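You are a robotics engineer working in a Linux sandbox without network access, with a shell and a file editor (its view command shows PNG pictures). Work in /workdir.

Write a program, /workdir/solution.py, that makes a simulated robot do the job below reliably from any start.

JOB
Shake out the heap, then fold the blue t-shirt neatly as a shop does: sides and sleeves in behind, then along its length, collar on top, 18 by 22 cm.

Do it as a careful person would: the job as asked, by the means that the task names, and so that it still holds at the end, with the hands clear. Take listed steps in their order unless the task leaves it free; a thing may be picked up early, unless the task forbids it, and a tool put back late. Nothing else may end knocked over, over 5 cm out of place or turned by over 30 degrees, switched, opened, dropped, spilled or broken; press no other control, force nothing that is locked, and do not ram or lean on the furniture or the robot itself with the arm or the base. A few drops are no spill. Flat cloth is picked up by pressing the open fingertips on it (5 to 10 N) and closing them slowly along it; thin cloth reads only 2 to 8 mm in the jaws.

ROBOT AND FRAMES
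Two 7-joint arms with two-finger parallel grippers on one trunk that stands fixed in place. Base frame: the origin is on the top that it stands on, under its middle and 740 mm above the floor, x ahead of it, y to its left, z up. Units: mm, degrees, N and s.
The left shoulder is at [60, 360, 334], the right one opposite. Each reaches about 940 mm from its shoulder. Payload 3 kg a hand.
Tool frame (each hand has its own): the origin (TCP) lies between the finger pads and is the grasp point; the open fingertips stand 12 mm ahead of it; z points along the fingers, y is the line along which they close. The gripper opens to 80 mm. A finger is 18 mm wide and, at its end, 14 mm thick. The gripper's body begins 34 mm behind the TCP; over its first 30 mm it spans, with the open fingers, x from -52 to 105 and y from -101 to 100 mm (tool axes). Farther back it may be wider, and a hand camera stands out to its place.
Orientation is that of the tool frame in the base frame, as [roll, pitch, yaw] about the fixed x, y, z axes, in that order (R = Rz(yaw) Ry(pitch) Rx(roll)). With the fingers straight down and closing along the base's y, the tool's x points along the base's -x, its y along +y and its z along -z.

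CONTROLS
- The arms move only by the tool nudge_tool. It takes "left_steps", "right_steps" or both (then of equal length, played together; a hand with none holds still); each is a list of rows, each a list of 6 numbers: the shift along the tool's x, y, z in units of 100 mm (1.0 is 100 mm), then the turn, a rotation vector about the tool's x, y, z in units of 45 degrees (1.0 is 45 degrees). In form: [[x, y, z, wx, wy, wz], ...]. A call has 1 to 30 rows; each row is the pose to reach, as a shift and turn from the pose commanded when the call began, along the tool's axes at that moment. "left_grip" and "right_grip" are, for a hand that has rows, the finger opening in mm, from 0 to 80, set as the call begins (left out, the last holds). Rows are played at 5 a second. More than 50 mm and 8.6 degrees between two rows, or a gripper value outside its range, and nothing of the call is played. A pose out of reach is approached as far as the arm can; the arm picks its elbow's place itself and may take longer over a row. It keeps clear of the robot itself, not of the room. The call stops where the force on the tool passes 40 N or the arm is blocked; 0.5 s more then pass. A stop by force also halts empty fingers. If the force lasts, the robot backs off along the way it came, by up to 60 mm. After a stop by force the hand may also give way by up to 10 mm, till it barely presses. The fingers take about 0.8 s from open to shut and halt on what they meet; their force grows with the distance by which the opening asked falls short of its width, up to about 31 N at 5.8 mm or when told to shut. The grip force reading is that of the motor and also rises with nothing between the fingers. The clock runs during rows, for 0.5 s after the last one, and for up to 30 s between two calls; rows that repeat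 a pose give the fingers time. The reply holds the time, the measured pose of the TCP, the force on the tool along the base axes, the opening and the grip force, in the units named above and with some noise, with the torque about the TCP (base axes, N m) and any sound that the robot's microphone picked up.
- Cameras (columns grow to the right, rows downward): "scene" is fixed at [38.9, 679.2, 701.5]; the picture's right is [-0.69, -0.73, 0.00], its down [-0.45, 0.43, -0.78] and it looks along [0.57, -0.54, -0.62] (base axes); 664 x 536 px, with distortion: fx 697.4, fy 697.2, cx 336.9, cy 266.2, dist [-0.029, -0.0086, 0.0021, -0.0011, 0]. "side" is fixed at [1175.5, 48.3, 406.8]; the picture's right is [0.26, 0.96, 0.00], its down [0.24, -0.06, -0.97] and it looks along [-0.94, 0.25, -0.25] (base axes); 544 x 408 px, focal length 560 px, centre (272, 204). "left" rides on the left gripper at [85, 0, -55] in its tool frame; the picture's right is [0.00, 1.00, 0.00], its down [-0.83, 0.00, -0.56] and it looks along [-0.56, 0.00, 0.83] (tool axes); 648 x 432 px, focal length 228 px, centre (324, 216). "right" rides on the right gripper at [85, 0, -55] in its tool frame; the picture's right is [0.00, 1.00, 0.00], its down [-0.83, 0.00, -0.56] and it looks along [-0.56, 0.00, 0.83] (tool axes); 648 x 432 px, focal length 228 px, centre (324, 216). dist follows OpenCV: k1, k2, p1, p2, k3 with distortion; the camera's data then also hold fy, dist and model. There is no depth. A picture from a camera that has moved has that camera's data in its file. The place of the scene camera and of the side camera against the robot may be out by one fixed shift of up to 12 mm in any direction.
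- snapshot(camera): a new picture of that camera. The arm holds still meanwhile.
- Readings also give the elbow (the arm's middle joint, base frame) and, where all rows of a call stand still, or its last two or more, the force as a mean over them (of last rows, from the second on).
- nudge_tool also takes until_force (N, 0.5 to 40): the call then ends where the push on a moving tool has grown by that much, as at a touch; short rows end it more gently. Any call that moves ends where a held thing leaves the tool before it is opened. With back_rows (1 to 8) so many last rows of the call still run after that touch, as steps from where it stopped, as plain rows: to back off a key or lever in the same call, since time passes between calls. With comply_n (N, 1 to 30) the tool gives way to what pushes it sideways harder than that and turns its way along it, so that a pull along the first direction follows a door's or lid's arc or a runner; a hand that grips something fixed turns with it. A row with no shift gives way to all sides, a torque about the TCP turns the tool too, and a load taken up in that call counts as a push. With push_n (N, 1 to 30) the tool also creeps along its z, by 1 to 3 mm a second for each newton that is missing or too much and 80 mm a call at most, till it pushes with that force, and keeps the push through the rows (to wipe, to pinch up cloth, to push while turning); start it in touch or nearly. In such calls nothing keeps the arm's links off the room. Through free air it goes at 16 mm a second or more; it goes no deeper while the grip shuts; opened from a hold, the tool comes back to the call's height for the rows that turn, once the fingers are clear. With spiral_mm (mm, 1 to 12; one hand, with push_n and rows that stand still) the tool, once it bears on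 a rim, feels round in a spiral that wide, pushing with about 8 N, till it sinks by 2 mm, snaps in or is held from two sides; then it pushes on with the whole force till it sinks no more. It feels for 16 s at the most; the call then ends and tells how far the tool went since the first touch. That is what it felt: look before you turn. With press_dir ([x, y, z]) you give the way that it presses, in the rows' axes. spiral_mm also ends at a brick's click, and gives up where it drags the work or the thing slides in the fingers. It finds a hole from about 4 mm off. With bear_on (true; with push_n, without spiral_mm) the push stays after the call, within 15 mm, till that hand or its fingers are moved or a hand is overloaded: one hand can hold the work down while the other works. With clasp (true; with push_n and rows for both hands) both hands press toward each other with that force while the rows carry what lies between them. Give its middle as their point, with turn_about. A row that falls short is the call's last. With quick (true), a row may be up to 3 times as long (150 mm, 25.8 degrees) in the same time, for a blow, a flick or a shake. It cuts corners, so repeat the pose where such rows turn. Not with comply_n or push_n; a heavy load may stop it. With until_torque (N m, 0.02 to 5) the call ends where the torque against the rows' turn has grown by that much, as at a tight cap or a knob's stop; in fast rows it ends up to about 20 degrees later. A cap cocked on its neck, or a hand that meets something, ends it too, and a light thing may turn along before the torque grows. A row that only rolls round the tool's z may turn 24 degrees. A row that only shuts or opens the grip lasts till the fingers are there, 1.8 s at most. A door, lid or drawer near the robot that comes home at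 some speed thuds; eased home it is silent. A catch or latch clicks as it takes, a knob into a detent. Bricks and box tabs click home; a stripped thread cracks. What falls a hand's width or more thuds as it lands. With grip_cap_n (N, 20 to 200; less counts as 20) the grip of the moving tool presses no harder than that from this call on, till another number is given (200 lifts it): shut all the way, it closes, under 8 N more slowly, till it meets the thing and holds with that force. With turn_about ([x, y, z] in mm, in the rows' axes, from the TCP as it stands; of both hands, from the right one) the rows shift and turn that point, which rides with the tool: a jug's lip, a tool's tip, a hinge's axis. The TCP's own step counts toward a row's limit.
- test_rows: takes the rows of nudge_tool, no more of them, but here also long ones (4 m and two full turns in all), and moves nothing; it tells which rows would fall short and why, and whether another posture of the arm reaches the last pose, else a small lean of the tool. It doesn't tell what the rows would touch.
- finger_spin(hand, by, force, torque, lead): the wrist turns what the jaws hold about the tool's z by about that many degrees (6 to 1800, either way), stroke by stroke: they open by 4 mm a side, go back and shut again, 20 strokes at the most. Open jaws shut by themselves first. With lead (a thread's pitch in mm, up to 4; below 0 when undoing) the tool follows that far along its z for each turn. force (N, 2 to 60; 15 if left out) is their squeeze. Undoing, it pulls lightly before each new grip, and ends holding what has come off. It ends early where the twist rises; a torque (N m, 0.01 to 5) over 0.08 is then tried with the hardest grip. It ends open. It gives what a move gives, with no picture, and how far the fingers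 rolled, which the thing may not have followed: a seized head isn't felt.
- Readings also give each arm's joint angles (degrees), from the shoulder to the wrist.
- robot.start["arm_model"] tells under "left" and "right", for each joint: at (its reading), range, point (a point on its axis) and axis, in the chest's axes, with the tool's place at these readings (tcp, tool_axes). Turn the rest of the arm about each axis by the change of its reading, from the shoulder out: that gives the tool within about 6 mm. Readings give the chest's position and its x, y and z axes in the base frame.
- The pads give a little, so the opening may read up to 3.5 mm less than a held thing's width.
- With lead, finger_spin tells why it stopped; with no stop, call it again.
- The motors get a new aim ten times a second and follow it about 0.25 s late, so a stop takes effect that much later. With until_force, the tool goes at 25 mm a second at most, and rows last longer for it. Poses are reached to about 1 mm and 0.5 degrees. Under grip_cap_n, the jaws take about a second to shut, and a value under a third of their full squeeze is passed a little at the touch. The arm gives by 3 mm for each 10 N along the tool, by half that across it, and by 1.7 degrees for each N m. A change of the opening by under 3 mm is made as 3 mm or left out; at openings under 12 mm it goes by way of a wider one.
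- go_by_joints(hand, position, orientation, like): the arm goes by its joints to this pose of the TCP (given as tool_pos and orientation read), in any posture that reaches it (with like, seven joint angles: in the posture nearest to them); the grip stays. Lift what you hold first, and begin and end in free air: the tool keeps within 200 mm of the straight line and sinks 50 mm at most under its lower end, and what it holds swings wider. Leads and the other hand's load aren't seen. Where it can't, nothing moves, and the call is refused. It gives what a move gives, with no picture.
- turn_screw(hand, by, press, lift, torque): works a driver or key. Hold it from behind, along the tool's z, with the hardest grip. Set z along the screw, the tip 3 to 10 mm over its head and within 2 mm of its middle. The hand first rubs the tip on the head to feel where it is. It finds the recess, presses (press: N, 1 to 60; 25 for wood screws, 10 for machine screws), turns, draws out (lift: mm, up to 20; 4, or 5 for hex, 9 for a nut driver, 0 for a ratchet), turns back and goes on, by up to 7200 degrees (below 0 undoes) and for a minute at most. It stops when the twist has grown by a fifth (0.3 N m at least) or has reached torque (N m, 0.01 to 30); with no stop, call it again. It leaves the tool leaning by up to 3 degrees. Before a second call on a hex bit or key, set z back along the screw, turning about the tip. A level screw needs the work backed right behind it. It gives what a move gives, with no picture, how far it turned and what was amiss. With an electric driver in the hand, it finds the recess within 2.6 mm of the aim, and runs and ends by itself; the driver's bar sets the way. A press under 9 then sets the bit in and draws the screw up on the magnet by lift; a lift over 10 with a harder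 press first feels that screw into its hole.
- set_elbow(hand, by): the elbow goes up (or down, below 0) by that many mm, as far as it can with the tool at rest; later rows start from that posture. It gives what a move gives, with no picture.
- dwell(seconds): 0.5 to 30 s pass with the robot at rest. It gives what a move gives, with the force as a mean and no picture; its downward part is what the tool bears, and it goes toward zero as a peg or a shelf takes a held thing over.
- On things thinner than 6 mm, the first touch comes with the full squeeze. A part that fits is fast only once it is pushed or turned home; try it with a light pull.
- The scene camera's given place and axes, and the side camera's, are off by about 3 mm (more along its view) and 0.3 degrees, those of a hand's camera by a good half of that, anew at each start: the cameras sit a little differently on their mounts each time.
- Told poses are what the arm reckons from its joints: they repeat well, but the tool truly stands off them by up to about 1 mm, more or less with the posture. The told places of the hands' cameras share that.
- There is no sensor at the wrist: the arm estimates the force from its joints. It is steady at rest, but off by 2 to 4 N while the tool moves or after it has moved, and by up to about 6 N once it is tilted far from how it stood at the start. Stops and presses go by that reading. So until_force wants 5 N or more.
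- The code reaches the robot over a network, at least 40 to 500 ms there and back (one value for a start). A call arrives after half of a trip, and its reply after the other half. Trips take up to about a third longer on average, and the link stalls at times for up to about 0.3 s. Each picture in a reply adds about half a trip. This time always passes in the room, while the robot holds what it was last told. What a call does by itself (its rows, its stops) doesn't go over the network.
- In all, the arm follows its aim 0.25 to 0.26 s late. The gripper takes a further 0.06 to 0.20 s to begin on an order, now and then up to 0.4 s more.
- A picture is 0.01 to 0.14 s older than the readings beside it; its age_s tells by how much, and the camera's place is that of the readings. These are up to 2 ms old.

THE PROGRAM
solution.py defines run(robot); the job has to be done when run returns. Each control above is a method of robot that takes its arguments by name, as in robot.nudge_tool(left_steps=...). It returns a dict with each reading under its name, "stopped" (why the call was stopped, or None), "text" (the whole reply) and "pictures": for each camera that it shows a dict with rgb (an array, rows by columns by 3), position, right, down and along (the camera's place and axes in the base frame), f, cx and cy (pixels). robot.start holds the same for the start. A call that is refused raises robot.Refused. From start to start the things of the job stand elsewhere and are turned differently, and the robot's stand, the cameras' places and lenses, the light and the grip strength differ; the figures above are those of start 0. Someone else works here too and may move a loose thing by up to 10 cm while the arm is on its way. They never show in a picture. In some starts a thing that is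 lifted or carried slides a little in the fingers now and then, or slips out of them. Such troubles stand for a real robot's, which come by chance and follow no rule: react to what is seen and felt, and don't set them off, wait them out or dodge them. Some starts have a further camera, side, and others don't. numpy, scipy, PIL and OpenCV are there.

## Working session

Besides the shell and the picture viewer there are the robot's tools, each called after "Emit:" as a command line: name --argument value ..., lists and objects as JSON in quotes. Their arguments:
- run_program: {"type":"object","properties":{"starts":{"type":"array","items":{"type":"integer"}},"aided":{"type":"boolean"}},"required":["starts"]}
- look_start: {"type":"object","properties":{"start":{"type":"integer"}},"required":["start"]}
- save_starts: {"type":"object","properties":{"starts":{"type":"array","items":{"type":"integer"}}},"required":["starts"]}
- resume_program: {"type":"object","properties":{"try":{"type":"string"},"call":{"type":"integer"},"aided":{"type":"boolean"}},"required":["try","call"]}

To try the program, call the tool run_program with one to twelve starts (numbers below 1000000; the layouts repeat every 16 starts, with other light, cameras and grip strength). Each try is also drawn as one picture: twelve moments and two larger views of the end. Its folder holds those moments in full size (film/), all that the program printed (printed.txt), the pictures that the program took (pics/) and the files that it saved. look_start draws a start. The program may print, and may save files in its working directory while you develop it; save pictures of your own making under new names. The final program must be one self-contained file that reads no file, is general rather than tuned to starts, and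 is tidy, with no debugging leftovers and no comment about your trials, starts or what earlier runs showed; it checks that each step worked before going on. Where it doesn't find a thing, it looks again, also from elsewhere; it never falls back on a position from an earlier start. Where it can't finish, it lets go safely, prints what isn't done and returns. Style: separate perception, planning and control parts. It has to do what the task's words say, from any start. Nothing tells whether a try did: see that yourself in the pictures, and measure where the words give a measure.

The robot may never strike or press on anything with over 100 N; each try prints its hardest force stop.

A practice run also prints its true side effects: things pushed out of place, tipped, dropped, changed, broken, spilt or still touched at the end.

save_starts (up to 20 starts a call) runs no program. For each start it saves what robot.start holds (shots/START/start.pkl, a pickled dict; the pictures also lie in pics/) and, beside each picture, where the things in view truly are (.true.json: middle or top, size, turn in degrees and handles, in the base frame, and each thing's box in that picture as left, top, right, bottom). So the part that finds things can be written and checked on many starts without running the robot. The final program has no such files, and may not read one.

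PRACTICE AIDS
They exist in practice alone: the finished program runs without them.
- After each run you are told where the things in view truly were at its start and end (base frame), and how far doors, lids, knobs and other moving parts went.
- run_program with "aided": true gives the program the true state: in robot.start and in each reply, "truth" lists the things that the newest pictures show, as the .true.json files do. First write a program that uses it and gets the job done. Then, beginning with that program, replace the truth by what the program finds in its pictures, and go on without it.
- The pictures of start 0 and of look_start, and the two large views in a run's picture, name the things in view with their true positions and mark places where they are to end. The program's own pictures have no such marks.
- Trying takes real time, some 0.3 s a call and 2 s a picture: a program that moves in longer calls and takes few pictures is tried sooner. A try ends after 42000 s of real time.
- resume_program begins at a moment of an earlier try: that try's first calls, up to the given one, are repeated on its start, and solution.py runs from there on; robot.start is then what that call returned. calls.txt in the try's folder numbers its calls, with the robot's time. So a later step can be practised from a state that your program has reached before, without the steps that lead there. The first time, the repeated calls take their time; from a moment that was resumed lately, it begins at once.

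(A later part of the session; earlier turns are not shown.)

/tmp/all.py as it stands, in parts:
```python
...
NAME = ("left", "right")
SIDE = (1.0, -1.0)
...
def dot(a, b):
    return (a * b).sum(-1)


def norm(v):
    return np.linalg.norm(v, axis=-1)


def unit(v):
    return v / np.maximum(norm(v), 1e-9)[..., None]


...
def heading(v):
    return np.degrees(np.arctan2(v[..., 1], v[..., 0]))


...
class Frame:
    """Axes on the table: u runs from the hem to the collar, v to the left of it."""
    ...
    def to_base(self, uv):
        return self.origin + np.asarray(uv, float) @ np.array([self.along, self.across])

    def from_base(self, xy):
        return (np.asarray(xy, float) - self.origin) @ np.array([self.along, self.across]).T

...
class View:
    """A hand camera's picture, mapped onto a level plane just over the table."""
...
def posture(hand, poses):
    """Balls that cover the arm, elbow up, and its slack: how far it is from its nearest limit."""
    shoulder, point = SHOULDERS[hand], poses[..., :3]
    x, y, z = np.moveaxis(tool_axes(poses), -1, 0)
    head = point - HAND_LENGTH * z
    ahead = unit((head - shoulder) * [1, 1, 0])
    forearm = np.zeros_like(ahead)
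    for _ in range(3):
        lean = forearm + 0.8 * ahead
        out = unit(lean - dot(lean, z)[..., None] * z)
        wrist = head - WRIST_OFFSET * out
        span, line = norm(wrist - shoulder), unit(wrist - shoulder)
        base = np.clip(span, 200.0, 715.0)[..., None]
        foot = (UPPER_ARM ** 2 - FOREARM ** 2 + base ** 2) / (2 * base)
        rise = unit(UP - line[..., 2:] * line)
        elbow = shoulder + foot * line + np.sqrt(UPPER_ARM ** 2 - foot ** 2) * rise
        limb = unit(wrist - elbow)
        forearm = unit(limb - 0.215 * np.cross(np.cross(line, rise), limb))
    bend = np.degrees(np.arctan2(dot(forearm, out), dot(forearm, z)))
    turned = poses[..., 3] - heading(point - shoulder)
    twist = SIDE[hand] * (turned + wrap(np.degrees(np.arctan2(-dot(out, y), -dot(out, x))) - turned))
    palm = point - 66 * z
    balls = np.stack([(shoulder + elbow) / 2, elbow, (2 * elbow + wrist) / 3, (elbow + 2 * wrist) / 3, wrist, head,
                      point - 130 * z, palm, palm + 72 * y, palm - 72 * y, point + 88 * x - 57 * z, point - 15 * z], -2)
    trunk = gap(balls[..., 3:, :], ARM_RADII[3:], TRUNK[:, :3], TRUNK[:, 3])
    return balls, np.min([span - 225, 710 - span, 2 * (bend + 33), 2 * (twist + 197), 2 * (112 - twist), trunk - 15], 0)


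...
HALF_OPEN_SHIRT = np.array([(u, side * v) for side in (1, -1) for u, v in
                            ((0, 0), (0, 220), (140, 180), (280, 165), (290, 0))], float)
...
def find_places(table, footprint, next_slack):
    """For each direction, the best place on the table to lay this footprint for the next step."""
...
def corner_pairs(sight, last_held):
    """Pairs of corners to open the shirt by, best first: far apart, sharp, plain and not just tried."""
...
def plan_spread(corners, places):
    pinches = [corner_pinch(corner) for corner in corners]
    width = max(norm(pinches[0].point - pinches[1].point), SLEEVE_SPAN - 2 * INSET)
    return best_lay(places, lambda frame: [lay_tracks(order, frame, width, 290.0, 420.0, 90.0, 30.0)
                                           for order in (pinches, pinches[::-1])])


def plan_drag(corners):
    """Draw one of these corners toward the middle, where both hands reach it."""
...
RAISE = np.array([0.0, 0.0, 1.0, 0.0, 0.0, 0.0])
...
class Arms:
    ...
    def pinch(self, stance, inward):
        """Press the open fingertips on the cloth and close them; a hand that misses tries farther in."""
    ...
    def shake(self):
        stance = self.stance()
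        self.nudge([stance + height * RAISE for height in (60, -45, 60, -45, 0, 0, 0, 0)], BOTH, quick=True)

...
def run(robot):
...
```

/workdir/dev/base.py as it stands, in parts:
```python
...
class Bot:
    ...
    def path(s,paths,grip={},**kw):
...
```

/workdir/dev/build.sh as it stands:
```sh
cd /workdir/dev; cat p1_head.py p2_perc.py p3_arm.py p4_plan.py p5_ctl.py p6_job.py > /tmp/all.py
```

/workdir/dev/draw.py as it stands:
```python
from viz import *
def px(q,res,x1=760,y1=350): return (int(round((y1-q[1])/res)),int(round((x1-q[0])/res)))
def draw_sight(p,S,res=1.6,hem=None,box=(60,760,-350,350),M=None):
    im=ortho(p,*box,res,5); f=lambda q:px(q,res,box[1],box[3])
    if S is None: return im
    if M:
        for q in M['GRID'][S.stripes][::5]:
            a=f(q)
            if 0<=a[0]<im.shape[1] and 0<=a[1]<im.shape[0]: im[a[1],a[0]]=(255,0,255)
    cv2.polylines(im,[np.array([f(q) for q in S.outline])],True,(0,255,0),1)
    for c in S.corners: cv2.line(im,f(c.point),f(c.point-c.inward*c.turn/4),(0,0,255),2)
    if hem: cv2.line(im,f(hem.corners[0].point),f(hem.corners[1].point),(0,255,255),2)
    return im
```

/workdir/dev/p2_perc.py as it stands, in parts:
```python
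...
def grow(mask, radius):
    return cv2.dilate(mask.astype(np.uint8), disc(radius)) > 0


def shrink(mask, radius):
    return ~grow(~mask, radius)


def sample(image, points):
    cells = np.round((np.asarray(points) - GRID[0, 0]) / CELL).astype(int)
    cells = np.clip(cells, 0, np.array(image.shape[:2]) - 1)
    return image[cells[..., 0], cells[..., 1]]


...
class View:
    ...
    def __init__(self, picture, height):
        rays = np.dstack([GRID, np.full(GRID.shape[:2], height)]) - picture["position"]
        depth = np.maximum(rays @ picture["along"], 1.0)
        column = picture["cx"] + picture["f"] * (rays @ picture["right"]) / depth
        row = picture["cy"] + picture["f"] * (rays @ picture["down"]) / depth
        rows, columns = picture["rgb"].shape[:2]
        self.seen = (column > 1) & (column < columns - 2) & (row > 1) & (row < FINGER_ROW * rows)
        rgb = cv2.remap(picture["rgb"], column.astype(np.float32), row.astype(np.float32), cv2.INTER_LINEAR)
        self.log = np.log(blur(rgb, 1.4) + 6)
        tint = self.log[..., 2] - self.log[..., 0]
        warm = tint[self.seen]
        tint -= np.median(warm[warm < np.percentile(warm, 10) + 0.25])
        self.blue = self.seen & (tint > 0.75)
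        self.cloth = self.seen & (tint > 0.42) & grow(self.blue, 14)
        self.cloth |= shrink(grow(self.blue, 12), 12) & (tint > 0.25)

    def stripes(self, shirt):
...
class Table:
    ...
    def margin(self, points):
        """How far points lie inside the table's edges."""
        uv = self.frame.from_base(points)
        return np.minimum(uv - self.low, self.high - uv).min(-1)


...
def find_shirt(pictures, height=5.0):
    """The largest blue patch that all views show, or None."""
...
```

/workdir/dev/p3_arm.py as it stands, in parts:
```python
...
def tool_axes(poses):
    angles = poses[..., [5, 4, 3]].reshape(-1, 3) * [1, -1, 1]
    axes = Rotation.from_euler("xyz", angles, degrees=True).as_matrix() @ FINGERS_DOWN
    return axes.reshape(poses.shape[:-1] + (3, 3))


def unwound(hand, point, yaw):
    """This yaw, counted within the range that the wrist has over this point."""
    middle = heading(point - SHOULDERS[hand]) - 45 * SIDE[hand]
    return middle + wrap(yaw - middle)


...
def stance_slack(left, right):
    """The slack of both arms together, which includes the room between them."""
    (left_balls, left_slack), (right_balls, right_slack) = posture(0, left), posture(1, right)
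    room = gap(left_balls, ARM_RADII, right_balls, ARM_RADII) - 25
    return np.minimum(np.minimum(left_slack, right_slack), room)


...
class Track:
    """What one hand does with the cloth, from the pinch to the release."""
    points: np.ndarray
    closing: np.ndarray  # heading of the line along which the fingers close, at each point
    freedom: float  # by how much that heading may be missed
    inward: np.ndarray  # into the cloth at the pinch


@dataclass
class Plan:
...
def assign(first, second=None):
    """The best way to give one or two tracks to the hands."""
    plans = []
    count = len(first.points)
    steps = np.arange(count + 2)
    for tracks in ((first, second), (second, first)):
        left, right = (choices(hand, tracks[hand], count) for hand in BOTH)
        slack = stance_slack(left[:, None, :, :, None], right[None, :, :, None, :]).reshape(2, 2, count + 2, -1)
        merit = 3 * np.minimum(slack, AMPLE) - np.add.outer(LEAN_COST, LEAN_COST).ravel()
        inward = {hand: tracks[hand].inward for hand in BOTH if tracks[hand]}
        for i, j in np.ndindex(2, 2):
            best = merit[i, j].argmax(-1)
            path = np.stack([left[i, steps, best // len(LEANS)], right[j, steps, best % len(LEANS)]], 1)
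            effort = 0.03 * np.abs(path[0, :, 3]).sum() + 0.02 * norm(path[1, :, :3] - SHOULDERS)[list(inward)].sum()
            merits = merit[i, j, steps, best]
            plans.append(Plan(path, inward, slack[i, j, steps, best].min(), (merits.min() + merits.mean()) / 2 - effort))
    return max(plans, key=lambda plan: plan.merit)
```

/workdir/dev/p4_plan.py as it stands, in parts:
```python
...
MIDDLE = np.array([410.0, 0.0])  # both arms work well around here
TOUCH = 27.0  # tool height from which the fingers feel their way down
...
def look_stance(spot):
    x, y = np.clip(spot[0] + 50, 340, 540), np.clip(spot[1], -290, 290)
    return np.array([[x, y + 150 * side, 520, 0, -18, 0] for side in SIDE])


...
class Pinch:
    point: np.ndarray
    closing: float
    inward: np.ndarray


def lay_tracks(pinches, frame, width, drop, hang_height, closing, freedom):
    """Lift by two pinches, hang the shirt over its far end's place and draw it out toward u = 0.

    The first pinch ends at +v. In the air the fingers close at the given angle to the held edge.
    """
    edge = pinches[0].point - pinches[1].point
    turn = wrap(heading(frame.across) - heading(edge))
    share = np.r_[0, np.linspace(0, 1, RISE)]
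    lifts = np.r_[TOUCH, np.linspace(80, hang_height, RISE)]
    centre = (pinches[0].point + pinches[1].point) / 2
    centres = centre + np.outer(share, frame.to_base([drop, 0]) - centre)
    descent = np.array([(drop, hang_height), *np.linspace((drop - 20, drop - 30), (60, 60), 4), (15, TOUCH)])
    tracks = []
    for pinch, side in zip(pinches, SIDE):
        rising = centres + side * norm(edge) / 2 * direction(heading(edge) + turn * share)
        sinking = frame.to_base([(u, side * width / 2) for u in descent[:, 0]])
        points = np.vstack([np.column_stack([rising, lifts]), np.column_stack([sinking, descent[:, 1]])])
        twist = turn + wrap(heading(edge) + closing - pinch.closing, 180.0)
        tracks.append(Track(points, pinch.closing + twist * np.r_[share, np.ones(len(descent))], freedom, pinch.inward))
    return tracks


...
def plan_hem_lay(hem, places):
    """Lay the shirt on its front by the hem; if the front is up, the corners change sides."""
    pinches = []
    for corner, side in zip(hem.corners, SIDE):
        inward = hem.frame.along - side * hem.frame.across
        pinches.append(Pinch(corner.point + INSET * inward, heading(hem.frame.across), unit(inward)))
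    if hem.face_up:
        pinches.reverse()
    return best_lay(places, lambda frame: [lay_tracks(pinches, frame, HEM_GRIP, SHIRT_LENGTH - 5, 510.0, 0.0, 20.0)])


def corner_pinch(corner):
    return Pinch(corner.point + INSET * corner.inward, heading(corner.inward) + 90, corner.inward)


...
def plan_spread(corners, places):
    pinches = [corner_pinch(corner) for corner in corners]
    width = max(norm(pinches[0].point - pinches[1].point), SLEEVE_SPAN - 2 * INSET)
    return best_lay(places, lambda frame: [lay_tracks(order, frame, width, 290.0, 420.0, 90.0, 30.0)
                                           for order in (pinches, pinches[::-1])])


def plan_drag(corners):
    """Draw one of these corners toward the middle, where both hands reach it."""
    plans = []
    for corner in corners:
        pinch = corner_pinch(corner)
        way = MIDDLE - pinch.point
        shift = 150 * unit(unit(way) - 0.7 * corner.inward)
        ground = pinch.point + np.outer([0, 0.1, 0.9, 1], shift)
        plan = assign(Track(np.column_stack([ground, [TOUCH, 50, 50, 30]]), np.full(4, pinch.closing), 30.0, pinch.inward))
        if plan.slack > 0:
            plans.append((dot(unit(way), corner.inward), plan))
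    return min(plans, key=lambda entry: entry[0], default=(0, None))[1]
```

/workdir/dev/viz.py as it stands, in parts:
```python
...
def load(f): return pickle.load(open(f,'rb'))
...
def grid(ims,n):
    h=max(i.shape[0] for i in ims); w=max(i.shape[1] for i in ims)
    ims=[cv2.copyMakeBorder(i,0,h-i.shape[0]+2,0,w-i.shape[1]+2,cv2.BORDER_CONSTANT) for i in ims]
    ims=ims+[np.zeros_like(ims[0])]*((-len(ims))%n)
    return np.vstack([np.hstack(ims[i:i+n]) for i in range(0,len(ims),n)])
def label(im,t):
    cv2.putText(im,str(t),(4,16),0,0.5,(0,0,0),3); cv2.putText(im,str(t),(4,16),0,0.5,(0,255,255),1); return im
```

View /workdir/v/a.png

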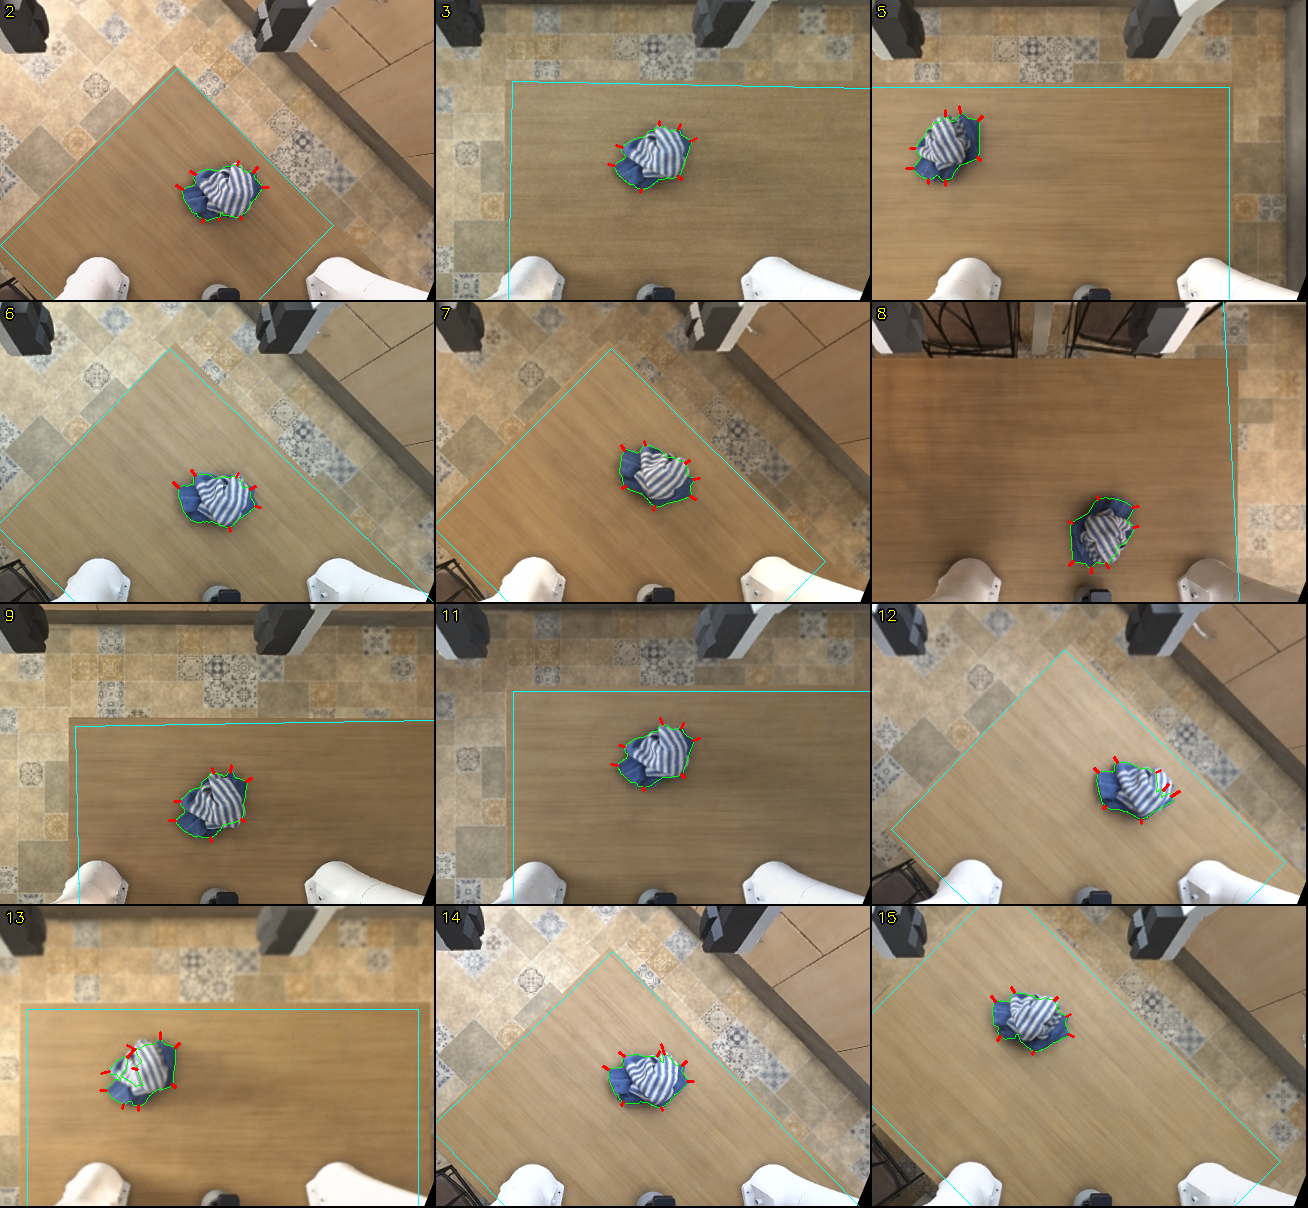

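```bash
cd /workdir/dev
cat > t5.py <<'E'
from draw import *
exec(open('/tmp/all.py').read())
ims=[]
for s,c in [(12,(339,-133)),(13,(401,220)),(14,(381,14)),(8,(213,-31))]:
    P=[load(f) for f in sorted(glob.glob(f'../runs/004_start{s}/snap*'))]
    for p in P:
        V=View(p,5.); t=V.log[...,2]-V.log[...,0]; w=t[V.seen]; t=t-np.median(w[w<np.percentile(w,10)+0.25])
        i,j=int(c[0]/2),int((c[1]+850)/2); sl=np.s_[i+80:max(i-80,0):-1,j+80:j-80:-1]
        cls=np.zeros(t.shape+(3,),np.uint8)
        for th,col in [(0.12,(60,60,60)),(0.2,(0,140,0)),(0.3,(0,200,200)),(0.42,(0,0,255)),(0.6,(255,0,255)),(0.75,(255,0,0))]: cls[t>th]=col
        rgb=np.clip(np.exp(V.log)-6,0,255).astype(np.uint8)[...,::-1]
        ims+= [label(cv2.resize(np.ascontiguousarray(a[sl]),None,fx=2,fy=2,interpolation=0),s) for a in (rgb,cls)]
cv2.imwrite('../v/a.png',grid(ims,4))
E
python t5.py
```

```text
(no output)
```

View /workdir/v/a.png

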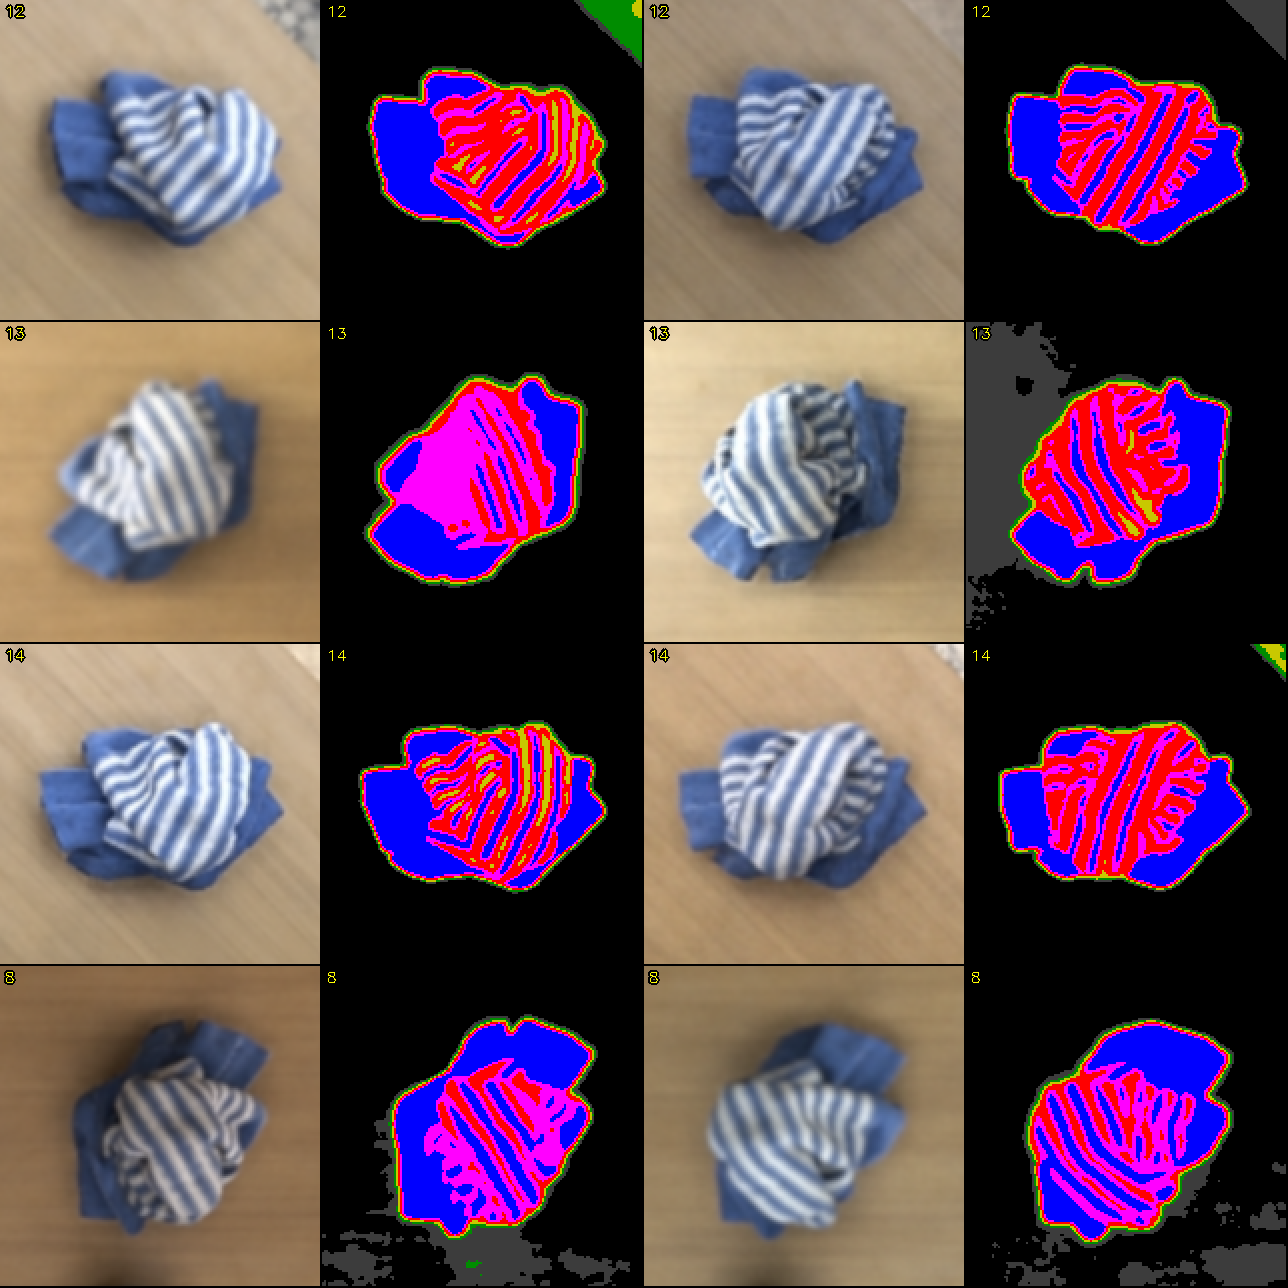

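```bash
cd /workdir/dev
python - <<'E'
s=open('p2_perc.py').read()
s=s.replace('''        self.cloth = self.seen & (tint > 0.42) & grow(self.blue, 14)
        self.cloth |= shrink(grow(self.blue, 12), 12) & (tint > 0.25)
''','''        pale = self.seen & (tint > 0.58) & grow(self.blue, 50)
        self.cloth = (self.seen & (tint > 0.42) & grow(pale, 8)) | (shrink(grow(pale, 12), 12) & (tint > 0.28))
''')
open('p2_perc.py','w').write(s)
E
sh build.sh
cat > t6.py <<'E'
from draw import *
import time
exec(open('/tmp/all.py').read())
ims=[]; tabs=pickle.load(open('tabs.pkl','rb'))
for s in [2,3,5,6,7,8,9,11,12,13,14,15]:
    P=[load(f) for f in sorted(glob.glob(f'../runs/004_start{s}/snap*'))]
    S=find_shirt(P); o,a,l,h=tabs[s]; T=Table(Frame(o,a),l,h)
    Q=find_places(T,HALF_OPEN_SHIRT,regrip_slack)
    c=S.centre; box=(c[0]-160,c[0]+160,c[1]-160,c[1]+160)
    im=draw_sight(P[0],S,1,None,box); f=lambda q:px(q,1,box[1],box[3])
    tr=json.load(open(f'../shots/{s}/pics/000_scene.true.json'))['things'][0]
    for q in tr['own_corners'][2:]: cv2.circle(im,f(q),4,(0,255,255),-1)
    pr=corner_pairs(S,None)[0]; cv2.line(im,f(pr[0].point),f(pr[1].point),(255,0,255),1)
    t=time.time(); plan,pl=plan_spread(pr,Q)
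    if plan: print(s,'spread',int(heading(pl.frame.along)),pl.centre,round(plan.slack),plan.path[1].round().tolist(),plan.path[-2].round().tolist(),round(time.time()-t,1))
    else:
        plan=plan_drag(pr); print(s,'drag',plan and (list(plan.inward),plan.path[1].round().tolist(),plan.path[-2].round().tolist()),round(time.time()-t,1))
    ims.append(label(im,s))
cv2.imwrite('../v/a.png',grid(ims,4))
E
python t6.py
```

```text
2 spread 135 [394.  40.] 33 [[327.0, 93.0, 27.0, 58.0, -12.0, 0.0], [339.0, -123.0, 27.0, 96.0, 0.0, 0.0]] [[625.0, 87.0, 27.0, 45.0, 0.0, 0.0], [347.0, -191.0, 27.0, 45.0, 0.0, 0.0]] 1.6
3 spread -158 [410.   0.] 24 [[402.0, 103.0, 27.0, -108.0, 0.0, 0.0], [473.0, -101.0, 27.0, -66.0, 0.0, 0.0]] [[459.0, 231.0, 27.0, -68.0, 0.0, 0.0], [603.0, -136.0, 27.0, -68.0, 0.0, 0.0]] 1.9
5 drag ([0], [[531.0, 342.0, 27.0, -50.0, 0.0, 0.0], [350.0, -430.0, 430.0, 0.0, 0.0, 0.0]], [[543.0, 193.0, 30.0, -50.0, 0.0, 0.0], [350.0, -430.0, 430.0, 0.0, 0.0, 0.0]]) 1.9
6 spread 136 [410.   0.] 32 [[336.0, 105.0, 27.0, 53.0, 0.0, 0.0], [291.0, -101.0, 27.0, 79.0, 0.0, 0.0]] [[640.0, 51.0, 27.0, 46.0, 0.0, 0.0], [367.0, -232.0, 27.0, 46.0, 0.0, 0.0]] 1.9
7 spread 135 [410.   0.] 36 [[444.0, 79.0, 27.0, 30.0, 0.0, 0.0], [326.0, -101.0, 27.0, 57.0, 0.0, 0.0]] [[641.0, 47.0, 27.0, 45.0, 0.0, 0.0], [363.0, -231.0, 27.0, 45.0, 0.0, 0.0]] 1.7
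8 spread 70 [410.   0.] 15 [[132.0, 37.0, 27.0, -196.0, 12.0, 0.0], [280.0, -119.0, 27.0, 105.0, 0.0, 0.0]] [[181.0, -57.0, 27.0, -199.0, 0.0, 0.0], [552.0, -188.0, 27.0, 161.0, 0.0, 0.0]] 1.8
9 spread -179 [386.   0.] 27 [[250.0, 111.0, 27.0, -95.0, -12.0, 0.0], [362.0, -77.0, 27.0, 125.0, 0.0, 0.0]] [[513.0, 199.0, 27.0, -89.0, 0.0, 0.0], [519.0, -195.0, 27.0, 91.0, 0.0, 0.0]] 2.1
11 spread -157 [410.   0.] 39 [[414.0, 95.0, 27.0, -102.0, 0.0, 0.0], [488.0, -110.0, 27.0, 109.0, 0.0, 0.0]] [[455.0, 232.0, 27.0, -68.0, 0.0, 0.0], [605.0, -132.0, 27.0, 112.0, 0.0, 0.0]] 1.9
12 spread -44 [410.   0.] 31 [[386.0, -38.0, 27.0, -141.0, 12.0, 0.0], [315.0, -237.0, 27.0, 69.0, -24.0, 0.0]] [[453.0, 232.0, 27.0, -134.0, 0.0, 0.0], [180.0, -51.0, 27.0, 46.0, -24.0, 0.0]] 1.8
13 spread 180 [410.   0.] 24 [[349.0, 319.0, 27.0, -93.0, -24.0, 0.0], [468.0, 135.0, 27.0, 128.0, 0.0, 0.0]] [[540.0, 197.0, 27.0, -90.0, 0.0, 0.0], [540.0, -197.0, 27.0, 90.0, 0.0, 0.0]] 1.7
14 spread 134 [410.   0.] 33 [[402.0, 123.0, 27.0, 52.0, 0.0, 0.0], [375.0, -91.0, 27.0, 86.0, 0.0, 0.0]] [[642.0, 43.0, 27.0, 44.0, 0.0, 0.0], [359.0, -230.0, 27.0, 44.0, 0.0, 0.0]] 1.8
15 spread 135 [410.   0.] 36 [[605.0, 275.0, 27.0, 38.0, 0.0, 0.0], [520.0, 74.0, 27.0, 68.0, 0.0, 0.0]] [[641.0, 47.0, 27.0, 45.0, 0.0, 0.0], [363.0, -231.0, 27.0, 45.0, 0.0, 0.0]] 1.8
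```

View /workdir/v/a.png

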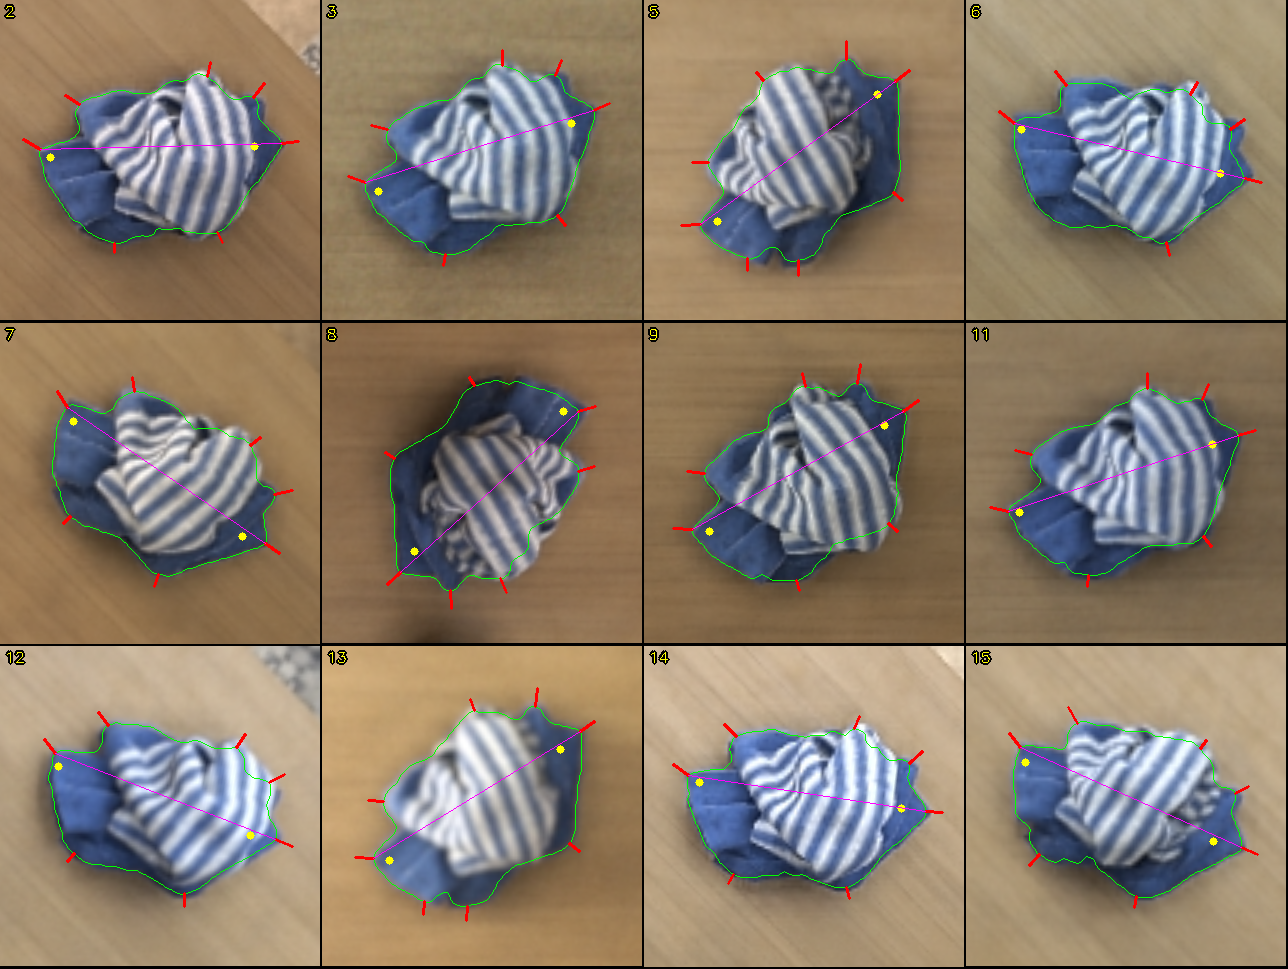

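```bash
cd /workdir/dev
python - <<'E'
s=open('p3_arm.py').read()
s=s.replace('''    inward: np.ndarray  # into the cloth at the pinch

''','''    inward: np.ndarray  # into the cloth at the pinch
    heaped: bool = False  # the hand camera should stay off the cloth

''')
s=s.replace('''            merits = merit[i, j, steps, best]
''','''            effort += sum(25 * dot(tool_axes(path[1, hand])[:2, 0], inward[hand]) + 25
                          for hand in inward if tracks[hand].heaped)
            merits = merit[i, j, steps, best]
''')
open('p3_arm.py','w').write(s)
s=open('p4_plan.py').read()
s=s.replace('''    closing: float
    inward: np.ndarray

''','''    closing: float
    inward: np.ndarray
    heaped: bool

''')
s=s.replace('''        tracks.append(Track(points, pinch.closing + twist * np.r_[share, np.ones(len(descent))], freedom, pinch.inward))
''','''        closings = pinch.closing + twist * np.r_[share, np.ones(len(descent))]
        tracks.append(Track(points, closings, freedom, pinch.inward, pinch.heaped))
''')
s=s.replace("heading(hem.frame.across), unit(inward)))","heading(hem.frame.across), unit(inward), False))")
s=s.replace("heading(corner.inward) + 90, corner.inward)","heading(corner.inward) + 90, corner.inward, True)")
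s=s.replace('''        plan = assign(Track(np.column_stack([ground, [TOUCH, 50, 50, 30]]), np.full(4, pinch.closing), 30.0, pinch.inward))
''','''        points = np.column_stack([ground, [TOUCH, 50, 50, 30]])
        plan = assign(Track(points, np.full(4, pinch.closing), 30.0, pinch.inward, True))
''')
open('p4_plan.py','w').write(s)
E
sh build.sh
cat > fake2.py <<'E'
"""kinematic stand-in with synthetic pictures"""
import sys,pickle,json,time,glob
import numpy as np,cv2
from scipy.spatial.transform import Rotation as Ro
sys.path.insert(0,'/tmp'); import all as A
from viz import load,grid,label
rng=np.random.default_rng(0)
NOISE=[cv2.GaussianBlur(rng.normal(size=(1500,1500)).astype('f4'),(0,0),s) for s in (2,3)]; NOISE=[n/n.std() for n in NOISE]
G=A.GRID
def poly(frame,pts):
    m=np.zeros(G.shape[:2],np.uint8); q=(frame.to_base(pts)-G[0,0])/2
    cv2.fillPoly(m,[np.round(q[:,::-1]).astype(np.int32)],1); return m>0
def sym(p): return [(u,v) for u,v in p]+[(u,-v) for u,v in p[::-1]]
class Fake:
    class Refused(Exception): pass
    def __init__(s,n,flip=False):
        s.start=pickle.load(open(f'/workdir/shots/{n}/start.pkl','rb')); s.st={k:v for k,v in s.start.items() if k!='pictures'}
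        tabs=pickle.load(open('/workdir/dev/tabs.pkl','rb')); o,a,l,h=tabs.get(n,tabs[5]); h=h.copy()
        if n==8: l=np.array([-1400,-1400]);h=np.array([530,1400]);a=np.array([1.,0])
        s.table=A.Table(A.Frame(o,a),l-10,h+10)
        T=json.load(open(f'/workdir/shots/{n}/pics/000_scene.true.json'))['things'][0]
        s.tips=np.array(T['own_corners'][2:],float)[:,:2]; s.heap(); s.stage=0; s.flip=flip; s.held={}; s.min=99; s.ims=[]
    def heap(s):
        d=s.tips[0]-s.tips[1]; L=np.linalg.norm(d)/2+12; fr=A.Frame(s.tips.mean(0),A.unit(d))
        s.top=poly(fr,sym([(-L,0),(-L+45,45),(-40,80),(40,80),(L-45,45),(L,0)]))*1; s.top[poly(fr,sym([(-55,55),(55,55)]))]=2; s.bot=s.top.copy()
    def nudge_tool(s,**a):
        path={}
        for i,h in enumerate(A.NAME):
            R=Ro.from_euler('xyz',s.st[h+'_orientation'],degrees=True); p=np.array(s.st[h+'_tool_pos'])
            if h+'_steps' in a:
                r=np.array(a[h+'_steps'],float); assert len(r)<=30
                if 'until_force' in a and s.stage==0:
                    w=np.linalg.norm(np.array(s.w0[0])-s.w0[1]); r=r[:max(1,int((430-w)/2/np.linalg.norm(r[0,:3]*100)))]
                f=3 if a.get('quick') else 1; n=len(r)
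                d=np.diff(np.vstack([np.zeros(6),r]),axis=0); assert np.linalg.norm(d[:,:3],axis=1).max()<=0.5*f, d
                Q=Ro.from_rotvec(np.vstack([np.zeros(3),r[:,3:]*45]),degrees=True); assert np.degrees((Q[:-1].inv()*Q[1:]).magnitude()).max()<=8.6*f
                P=p+R.apply(r[:,:3]*100); RR=R*Q[1:]
                s.st[h+'_tool_pos']=P[-1].round(1).tolist(); s.st[h+'_orientation']=RR[-1].as_euler('xyz',degrees=True).tolist()
            else: P=p[None]; RR=Ro.concatenate([R])
            e=Ro.from_matrix(RR.as_matrix()@A.FINGERS_DOWN).as_euler('xyz',degrees=True)
            path[i]=np.column_stack([P,A.unwound(i,P,e[:,2]),-e[:,1],e[:,0]])
        sl=A.stance_slack(path[0],path[1])
        if sl.min()<0: k=sl.argmin(); print('     low slack',round(sl.min()),path[0][min(k,len(path[0])-1)].round(),path[1][min(k,len(path[1])-1)].round())
        s.w0=[s.st[h+'_tool_pos'] for h in A.NAME]
        rel={}
        for h in A.NAME:
            g=a.get(h+'_grip'); p=np.array(s.st[h+'_tool_pos'][:2])
            if g==0: s.st[h+'_finger_gap']=3.0*bool(A.sample(s.top,p)); s.held[h]=p
            elif g: 
                s.st[h+'_finger_gap']=g
                if h in s.held: rel[h]=(s.held.pop(h),p)
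        if a.get('quick'): s.hang=np.mean(s.w0,0)[:2]
        if rel: s.released(rel)
        s.st['clock']+=0.2*n+0.7; s.st['stopped']='force' if 'until_force' in a and s.stage==0 else None
        return dict(s.st,pictures={})
    def released(s,rel):
        a=np.array([v[0] for v in rel.values()]); b=np.array([v[1] for v in rel.values()])
        if s.stage==0 and len(rel)==1:
            k=A.norm(s.tips-a[0]).argmin(); s.tips[k]+=b[0]-a[0]; s.heap()
        elif s.stage==0:
            u=A.unit(s.hang-b.mean(0)); fr=A.Frame(b.mean(0)+u*255,-u)
            s.top=poly(fr,sym([(0,153),(225,158),(245,200),(258,215),(270,150)]))*1
            if s.flip: s.top[poly(fr,sym([(35,153),(265,153)]))]=2
            s.fr=fr; s.stage=1
        elif s.stage==1:
            u=A.unit(s.hang-b.mean(0)); fr=A.Frame(b.mean(0)-u*15,u)
            same=np.sign(s.fr.from_base(a[0])[1])==np.sign(fr.from_base(b[0])[1]); assert same!=s.flip
            s.top=poly(fr,sym([(0,153),(260,160),(265,195),(340,205),(395,165),(435,50),(420,25)]))*1
            s.bot=s.top.copy(); s.bot[poly(fr,sym([(35,153),(385,153)]))]=2; s.stage=2
        else:
            d=A.unit((b-a).mean(0)); m=(a+b).mean(0)/2; k=(G-m)@d; M=G-2*k[...,None]*d
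            t,bo=A.sample(s.top,M),A.sample(s.bot,M); keep=k>0
            s.top,s.bot=np.where(keep,np.where(bo>0,bo,s.top),0),np.where(keep,np.where(s.bot>0,s.bot,t),0)
    def snapshot(s,camera):
        R=Ro.from_euler('xyz',s.st[camera+'_orientation'],degrees=True); pos=s.st[camera+'_tool_pos']+R.apply([85,0,-55])
        p=dict(position=pos,right=R.apply([0,1,0]),down=R.apply([-.829,0,-.559]),along=R.apply([-.559,0,.829]),f=228,cx=324,cy=216)
        c,r=np.meshgrid(np.arange(648),np.arange(432)); ray=p['along']+((c-324)/228)[...,None]*p['right']+((r-216)/228)[...,None]*p['down']
        hit=lambda z:(pos+ray*((z-pos[2])/np.minimum(ray[...,2],-.01))[...,None])[...,:2]
        tex=lambda k,q,sc:NOISE[k][(q[...,0]/sc).astype(int)%1500,(q[...,1]/sc).astype(int)%1500][...,None]
        q=hit(0); im=np.where((s.table.margin(q)>0)[...,None],np.array([170,135,90])*(1+.03*tex(0,q,2)),np.array([170,150,120])*(1+.15*tex(1,hit(-740),6)))
        q=hit(5); k=A.sample(s.top,q)*(q[...,0]>5); im[k>0]=(60,85,150); im[(k==2)&((q[...,0]+q[...,1]*.3)%20<9)]=(220,220,220)
        p['rgb']=np.clip(cv2.GaussianBlur(im,(0,0),.7)+rng.normal(size=im.shape)*1.5,0,255).astype(np.uint8)
        return dict(stopped=None,pictures={camera:p})
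if __name__=='__main__':
    for x in sys.argv[1:]:
        print('=====',x); f=Fake(int(x.rstrip('f')),x.endswith('f')); t=time.time(); A.run(f); print('  clock',round(f.st['clock']),'cpu',round(time.time()-t))
E
(python fake2.py 3 3f 9 9f 10 8 > /tmp/f1.txt 2>&1 &  python fake2.py 2 2f 13 13f 12 0f > /tmp/f2.txt 2>&1; wait); cat /tmp/f1.txt /tmp/f2.txt
```

```text
===== 3
Shaking the heap out by two corners
Shaking the shirt out by its hem
Folding a side in
Folding a side in
Folding the collar end over
The folded shirt measures 176 by 215 mm
The shirt is folded
  clock 118 cpu 11
===== 3f
Shaking the heap out by two corners
Shaking the shirt out by its hem
Folding a side in
Folding a side in
Folding the collar end over
The folded shirt measures 179 by 217 mm
The shirt is folded
  clock 108 cpu 10
===== 9
Shaking the heap out by two corners
Shaking the shirt out by its hem
Folding a side in
     low slack -6 [111. 156.  57. -89. -24.   0.] [ 167. -167.   57.   91.  -24.   -0.]
Folding a side in
Folding the collar end over
     low slack -1 [ 380. -160.  150.    1.  -36.   -0.] [ 276. -182.  273.    1.   -6.  -12.]
The folded shirt measures 182 by 213 mm
The shirt is folded
  clock 115 cpu 18
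===== 9f
Shaking the heap out by two corners
Shaking the shirt out by its hem
Folding a side in
Folding a side in
Folding the collar end over
     low slack -1 [109.  71. 150. -90.  -0. -18.] [109. -73. 150.  90.  -0.  18.]
     low slack -10 [ 109.   71.   88. -100.    0.   -6.] [109. -73.  88. 100.  -0.   6.]
     low slack -2 [ 109.   71.   27. -105.    0.    0.] [110. -73.  27. 105.  -0.   0.]
     low slack -2 [ 109.   71.   27. -105.    0.    0.] [110. -73.  27. 105.  -0.   0.]
     low slack -3 [ 116.   71.   48. -101.    0.   -4.] [116. -73.  48. 101.  -0.   5.]
The folded shirt measures 179 by 217 mm
The shirt is folded
  clock 116 cpu 19
===== 10
     low slack -56 [539. 440. 520.  -0. -18.   0.] [539. 140. 520.   0. -18.   0.]
Drawing a corner within reach of both hands
     low slack -19 [539. 440. 520.   0. -18.  -0.] [526.  99. 514.   0. -17.  -0.]
     low slack -152 [ 561.  244.   30. -232.  -36.    0.] [ 350. -430.  430.    0.   -0.    0.]
     low slack -152 [ 562.  244.   30. -232.  -36.    0.] [ 350. -430.  430.    0.   -0.    0.]
     low slack -136 [ 561.  244.   33. -224.  -36.    0.] [ 350. -430.  430.    0.   -0.    0.]
     low slack -136 [ 561.  244.  149. -236.  -36.   -0.] [ 350. -430.  430.    0.   -0.    0.]
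     low slack -108 [ 561.  251.  162. -224.  -35.   -0.] [ 356. -411.  433.    0.   -1.    0.]
     low slack -56 [539. 440. 520.   0. -18.   0.] [539. 140. 520.   0. -18.   0.]
Shaking the heap out by two corners
     low slack -19 [526. 439. 514.   0. -17.  -0.] [526.  99. 514.   0. -17.   0.]
Shaking the shirt out by its hem
Folding a side in
Folding a side in
Folding the collar end over
The folded shirt measures 177 by 215 mm
The shirt is folded
  clock 162 cpu 13
===== 8
Shaking the heap out by two corners
     low slack -1 [144.  30.  42. -48. -24.   0.] [ 281. -115.   42.  135.   12.    0.]
Shaking the shirt out by its hem
     low slack -6 [462. 245. 570.  45.  -0.  -0.] [655.  52. 570.  45.  12. -18.]
Folding a side in
Folding a side in
Folding the collar end over
The folded shirt measures 178 by 214 mm
The shirt is folded
  clock 112 cpu 9
===== 2
Shaking the heap out by two corners
Shaking the shirt out by its hem
Folding a side in
     low slack -18 [582. 172. 150. -45. -12.   0.] [323. 206. 206. 108.  -0.   0.]
Folding a side in
Folding the collar end over
     low slack -1 [271. 315.  96.  45. -28.   9.] [169. 213.  96.  53.   6.   9.]
The folded shirt measures 179 by 212 mm
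The shirt is folded
  clock 127 cpu 11
===== 2f
Shaking the heap out by two corners
Shaking the shirt out by its hem
Folding a side in
Folding a side in
Folding the collar end over
The folded shirt measures 178 by 215 mm
The shirt is folded
  clock 111 cpu 11
===== 13
Shaking the heap out by two corners
Shaking the shirt out by its hem
     low slack -11 [ 502. -250.  570.  -90.   12.   18.] [ 222. -250.  570.   90.   -0.    0.]
Folding a side in
Folding a side in
Folding the collar end over
The folded shirt measures 185 by 213 mm
The shirt is folded
  clock 118 cpu 20
===== 13f
Shaking the heap out by two corners
Shaking the shirt out by its hem
Folding a side in
Folding a side in
Folding the collar end over
The folded shirt measures 178 by 213 mm
The shirt is folded
  clock 108 cpu 20
===== 12
Shaking the heap out by two corners
Shaking the shirt out by its hem
     low slack 0 [657.  -7. 570. -44.  12.  -0.] [ 465. -205.  570.  -44.   -0.    0.]
Folding a side in
Folding a side in
Folding the collar end over
The folded shirt measures 178 by 213 mm
The shirt is folded
  clock 110 cpu 11
===== 0f
     low slack -57 [540. 440. 520.   0. -18.   0.] [540. 140. 520.   0. -18.  -0.]
Shaking the heap out by two corners
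     low slack -19 [526. 439. 514.   0. -17.  -0.] [526.  99. 514.   0. -17.   0.]
Shaking the shirt out by its hem
Folding a side in
Folding a side in
Folding the collar end over
The folded shirt measures 176 by 214 mm
The shirt is folded
  clock 116 cpu 10
```

```bash
cd /workdir/dev
python - <<'E'
s=open('p3_arm.py').read()
s=s.replace('''    return balls, np.min([span - 225, 710 - span, 2 * (bend + 33), 2 * (twist + 197), 2 * (112 - twist), trunk - 15], 0)
''','''    twist_left = np.minimum(155 - np.abs(twist + 42), 172 - np.abs(SIDE[hand] * turned + 45))
    return balls, np.min([span - 225, 710 - span, 2 * (bend + 33), 2 * twist_left, trunk - 15], 0)
''')
open('p3_arm.py','w').write(s)
s=open('p4_plan.py').read()
s=s.replace('''    x, y = np.clip(spot[0] + 50, 340, 540), np.clip(spot[1], -290, 290)
    return np.array([[x, y + 150 * side, 520, 0, -18, 0] for side in SIDE])
''','''    """Both cameras look down on this spot, or as near to it as the arms reach."""
    for share in np.linspace(0, 1, 21):
        x, y = spot + share * (MIDDLE - spot)
        stance = np.array([[max(x + 50, 340), y + 150 * side, 520, 0, -18, 0] for side in SIDE])
        if stance_slack(*stance) > 15:
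            break
    return stance
''')
s=s.replace("SHIRT_LENGTH - 5, 510.0","SHIRT_LENGTH - 5, 560.0").replace("290.0, 420.0","290.0, 470.0")
open('p4_plan.py','w').write(s)
s=open('p5_ctl.py').read()
s=s.replace("stance + height * RAISE for height in (60, -45, 60, -45, 0, 0, 0, 0)","stance - depth * RAISE for depth in (105, 0, 105, 0, 70, 70, 70, 70)")
open('p5_ctl.py','w').write(s)
E
cat > shim.py <<'E'


import time as _time, os as _os, re as _re
_run = run
def _log(*a):
    with open('log.txt','a') as f: _print(*a,file=f)
_print = print
def print(*a):
    _print(*a); _log('##',*a)
class _Spy:
    def __init__(s,robot): s.r=robot; s.start=robot.start; s.Refused=robot.Refused; s.n=0
    def __getattr__(s,name):
        def call(**k):
            r=getattr(s.r,name)(**k); s.n+=1
            I=lambda v: None if v is None else np.round(v).astype(int).tolist()
            T=(r.get('truth') or [{}])[0]
            opt={a:(len(v) if a.endswith('steps') else v) for a,v in k.items()}
            opt=' '.join(f"{a.replace('left_','l').replace('right_','r').replace('steps','')}={v}" for a,v in opt.items())
            st=[f"{h[0].upper()}{I(r[h+'_tool_pos'])} F{I(r[h+'_ft_force'])} g{r[h+'_finger_gap']}" for h in NAME] if 'left_tool_pos' in r else []
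            _log(s.n,f"t{r.get('clock')} w{round(_time.time()%100000)}",opt,*st,'STOP '+r['stopped'][:70] if r.get('stopped') else '','|',I(T.get('own_corners')),I(T.get('neck')),T.get('lies_open'),T.get('top_z'))
            return r
        return call
START=int((_re.findall(r'start(\d+)',_os.getcwd()) or [0])[-1])
def run(robot):
    _run(_Spy(robot))
E
sh build.sh; python fake2.py 10 0f 15 2>&1 | tail -40; cat /tmp/all.py shim.py > ../solution.py
```

```text
===== 10
Drawing a corner within reach of both hands
Shaking the heap out by two corners
Shaking the shirt out by its hem
Folding a side in
Folding a side in
Folding the collar end over
The folded shirt measures 177 by 215 mm
The shirt is folded
  clock 138 cpu 12
===== 0f
Shaking the heap out by two corners
Shaking the shirt out by its hem
Folding a side in
Folding a side in
Folding the collar end over
The folded shirt measures 176 by 212 mm
The shirt is folded
  clock 111 cpu 9
===== 15
Shaking the heap out by two corners
Shaking the shirt out by its hem
Folding a side in
Folding a side in
Folding the collar end over
The folded shirt measures 177 by 215 mm
The shirt is folded
  clock 126 cpu 10
```

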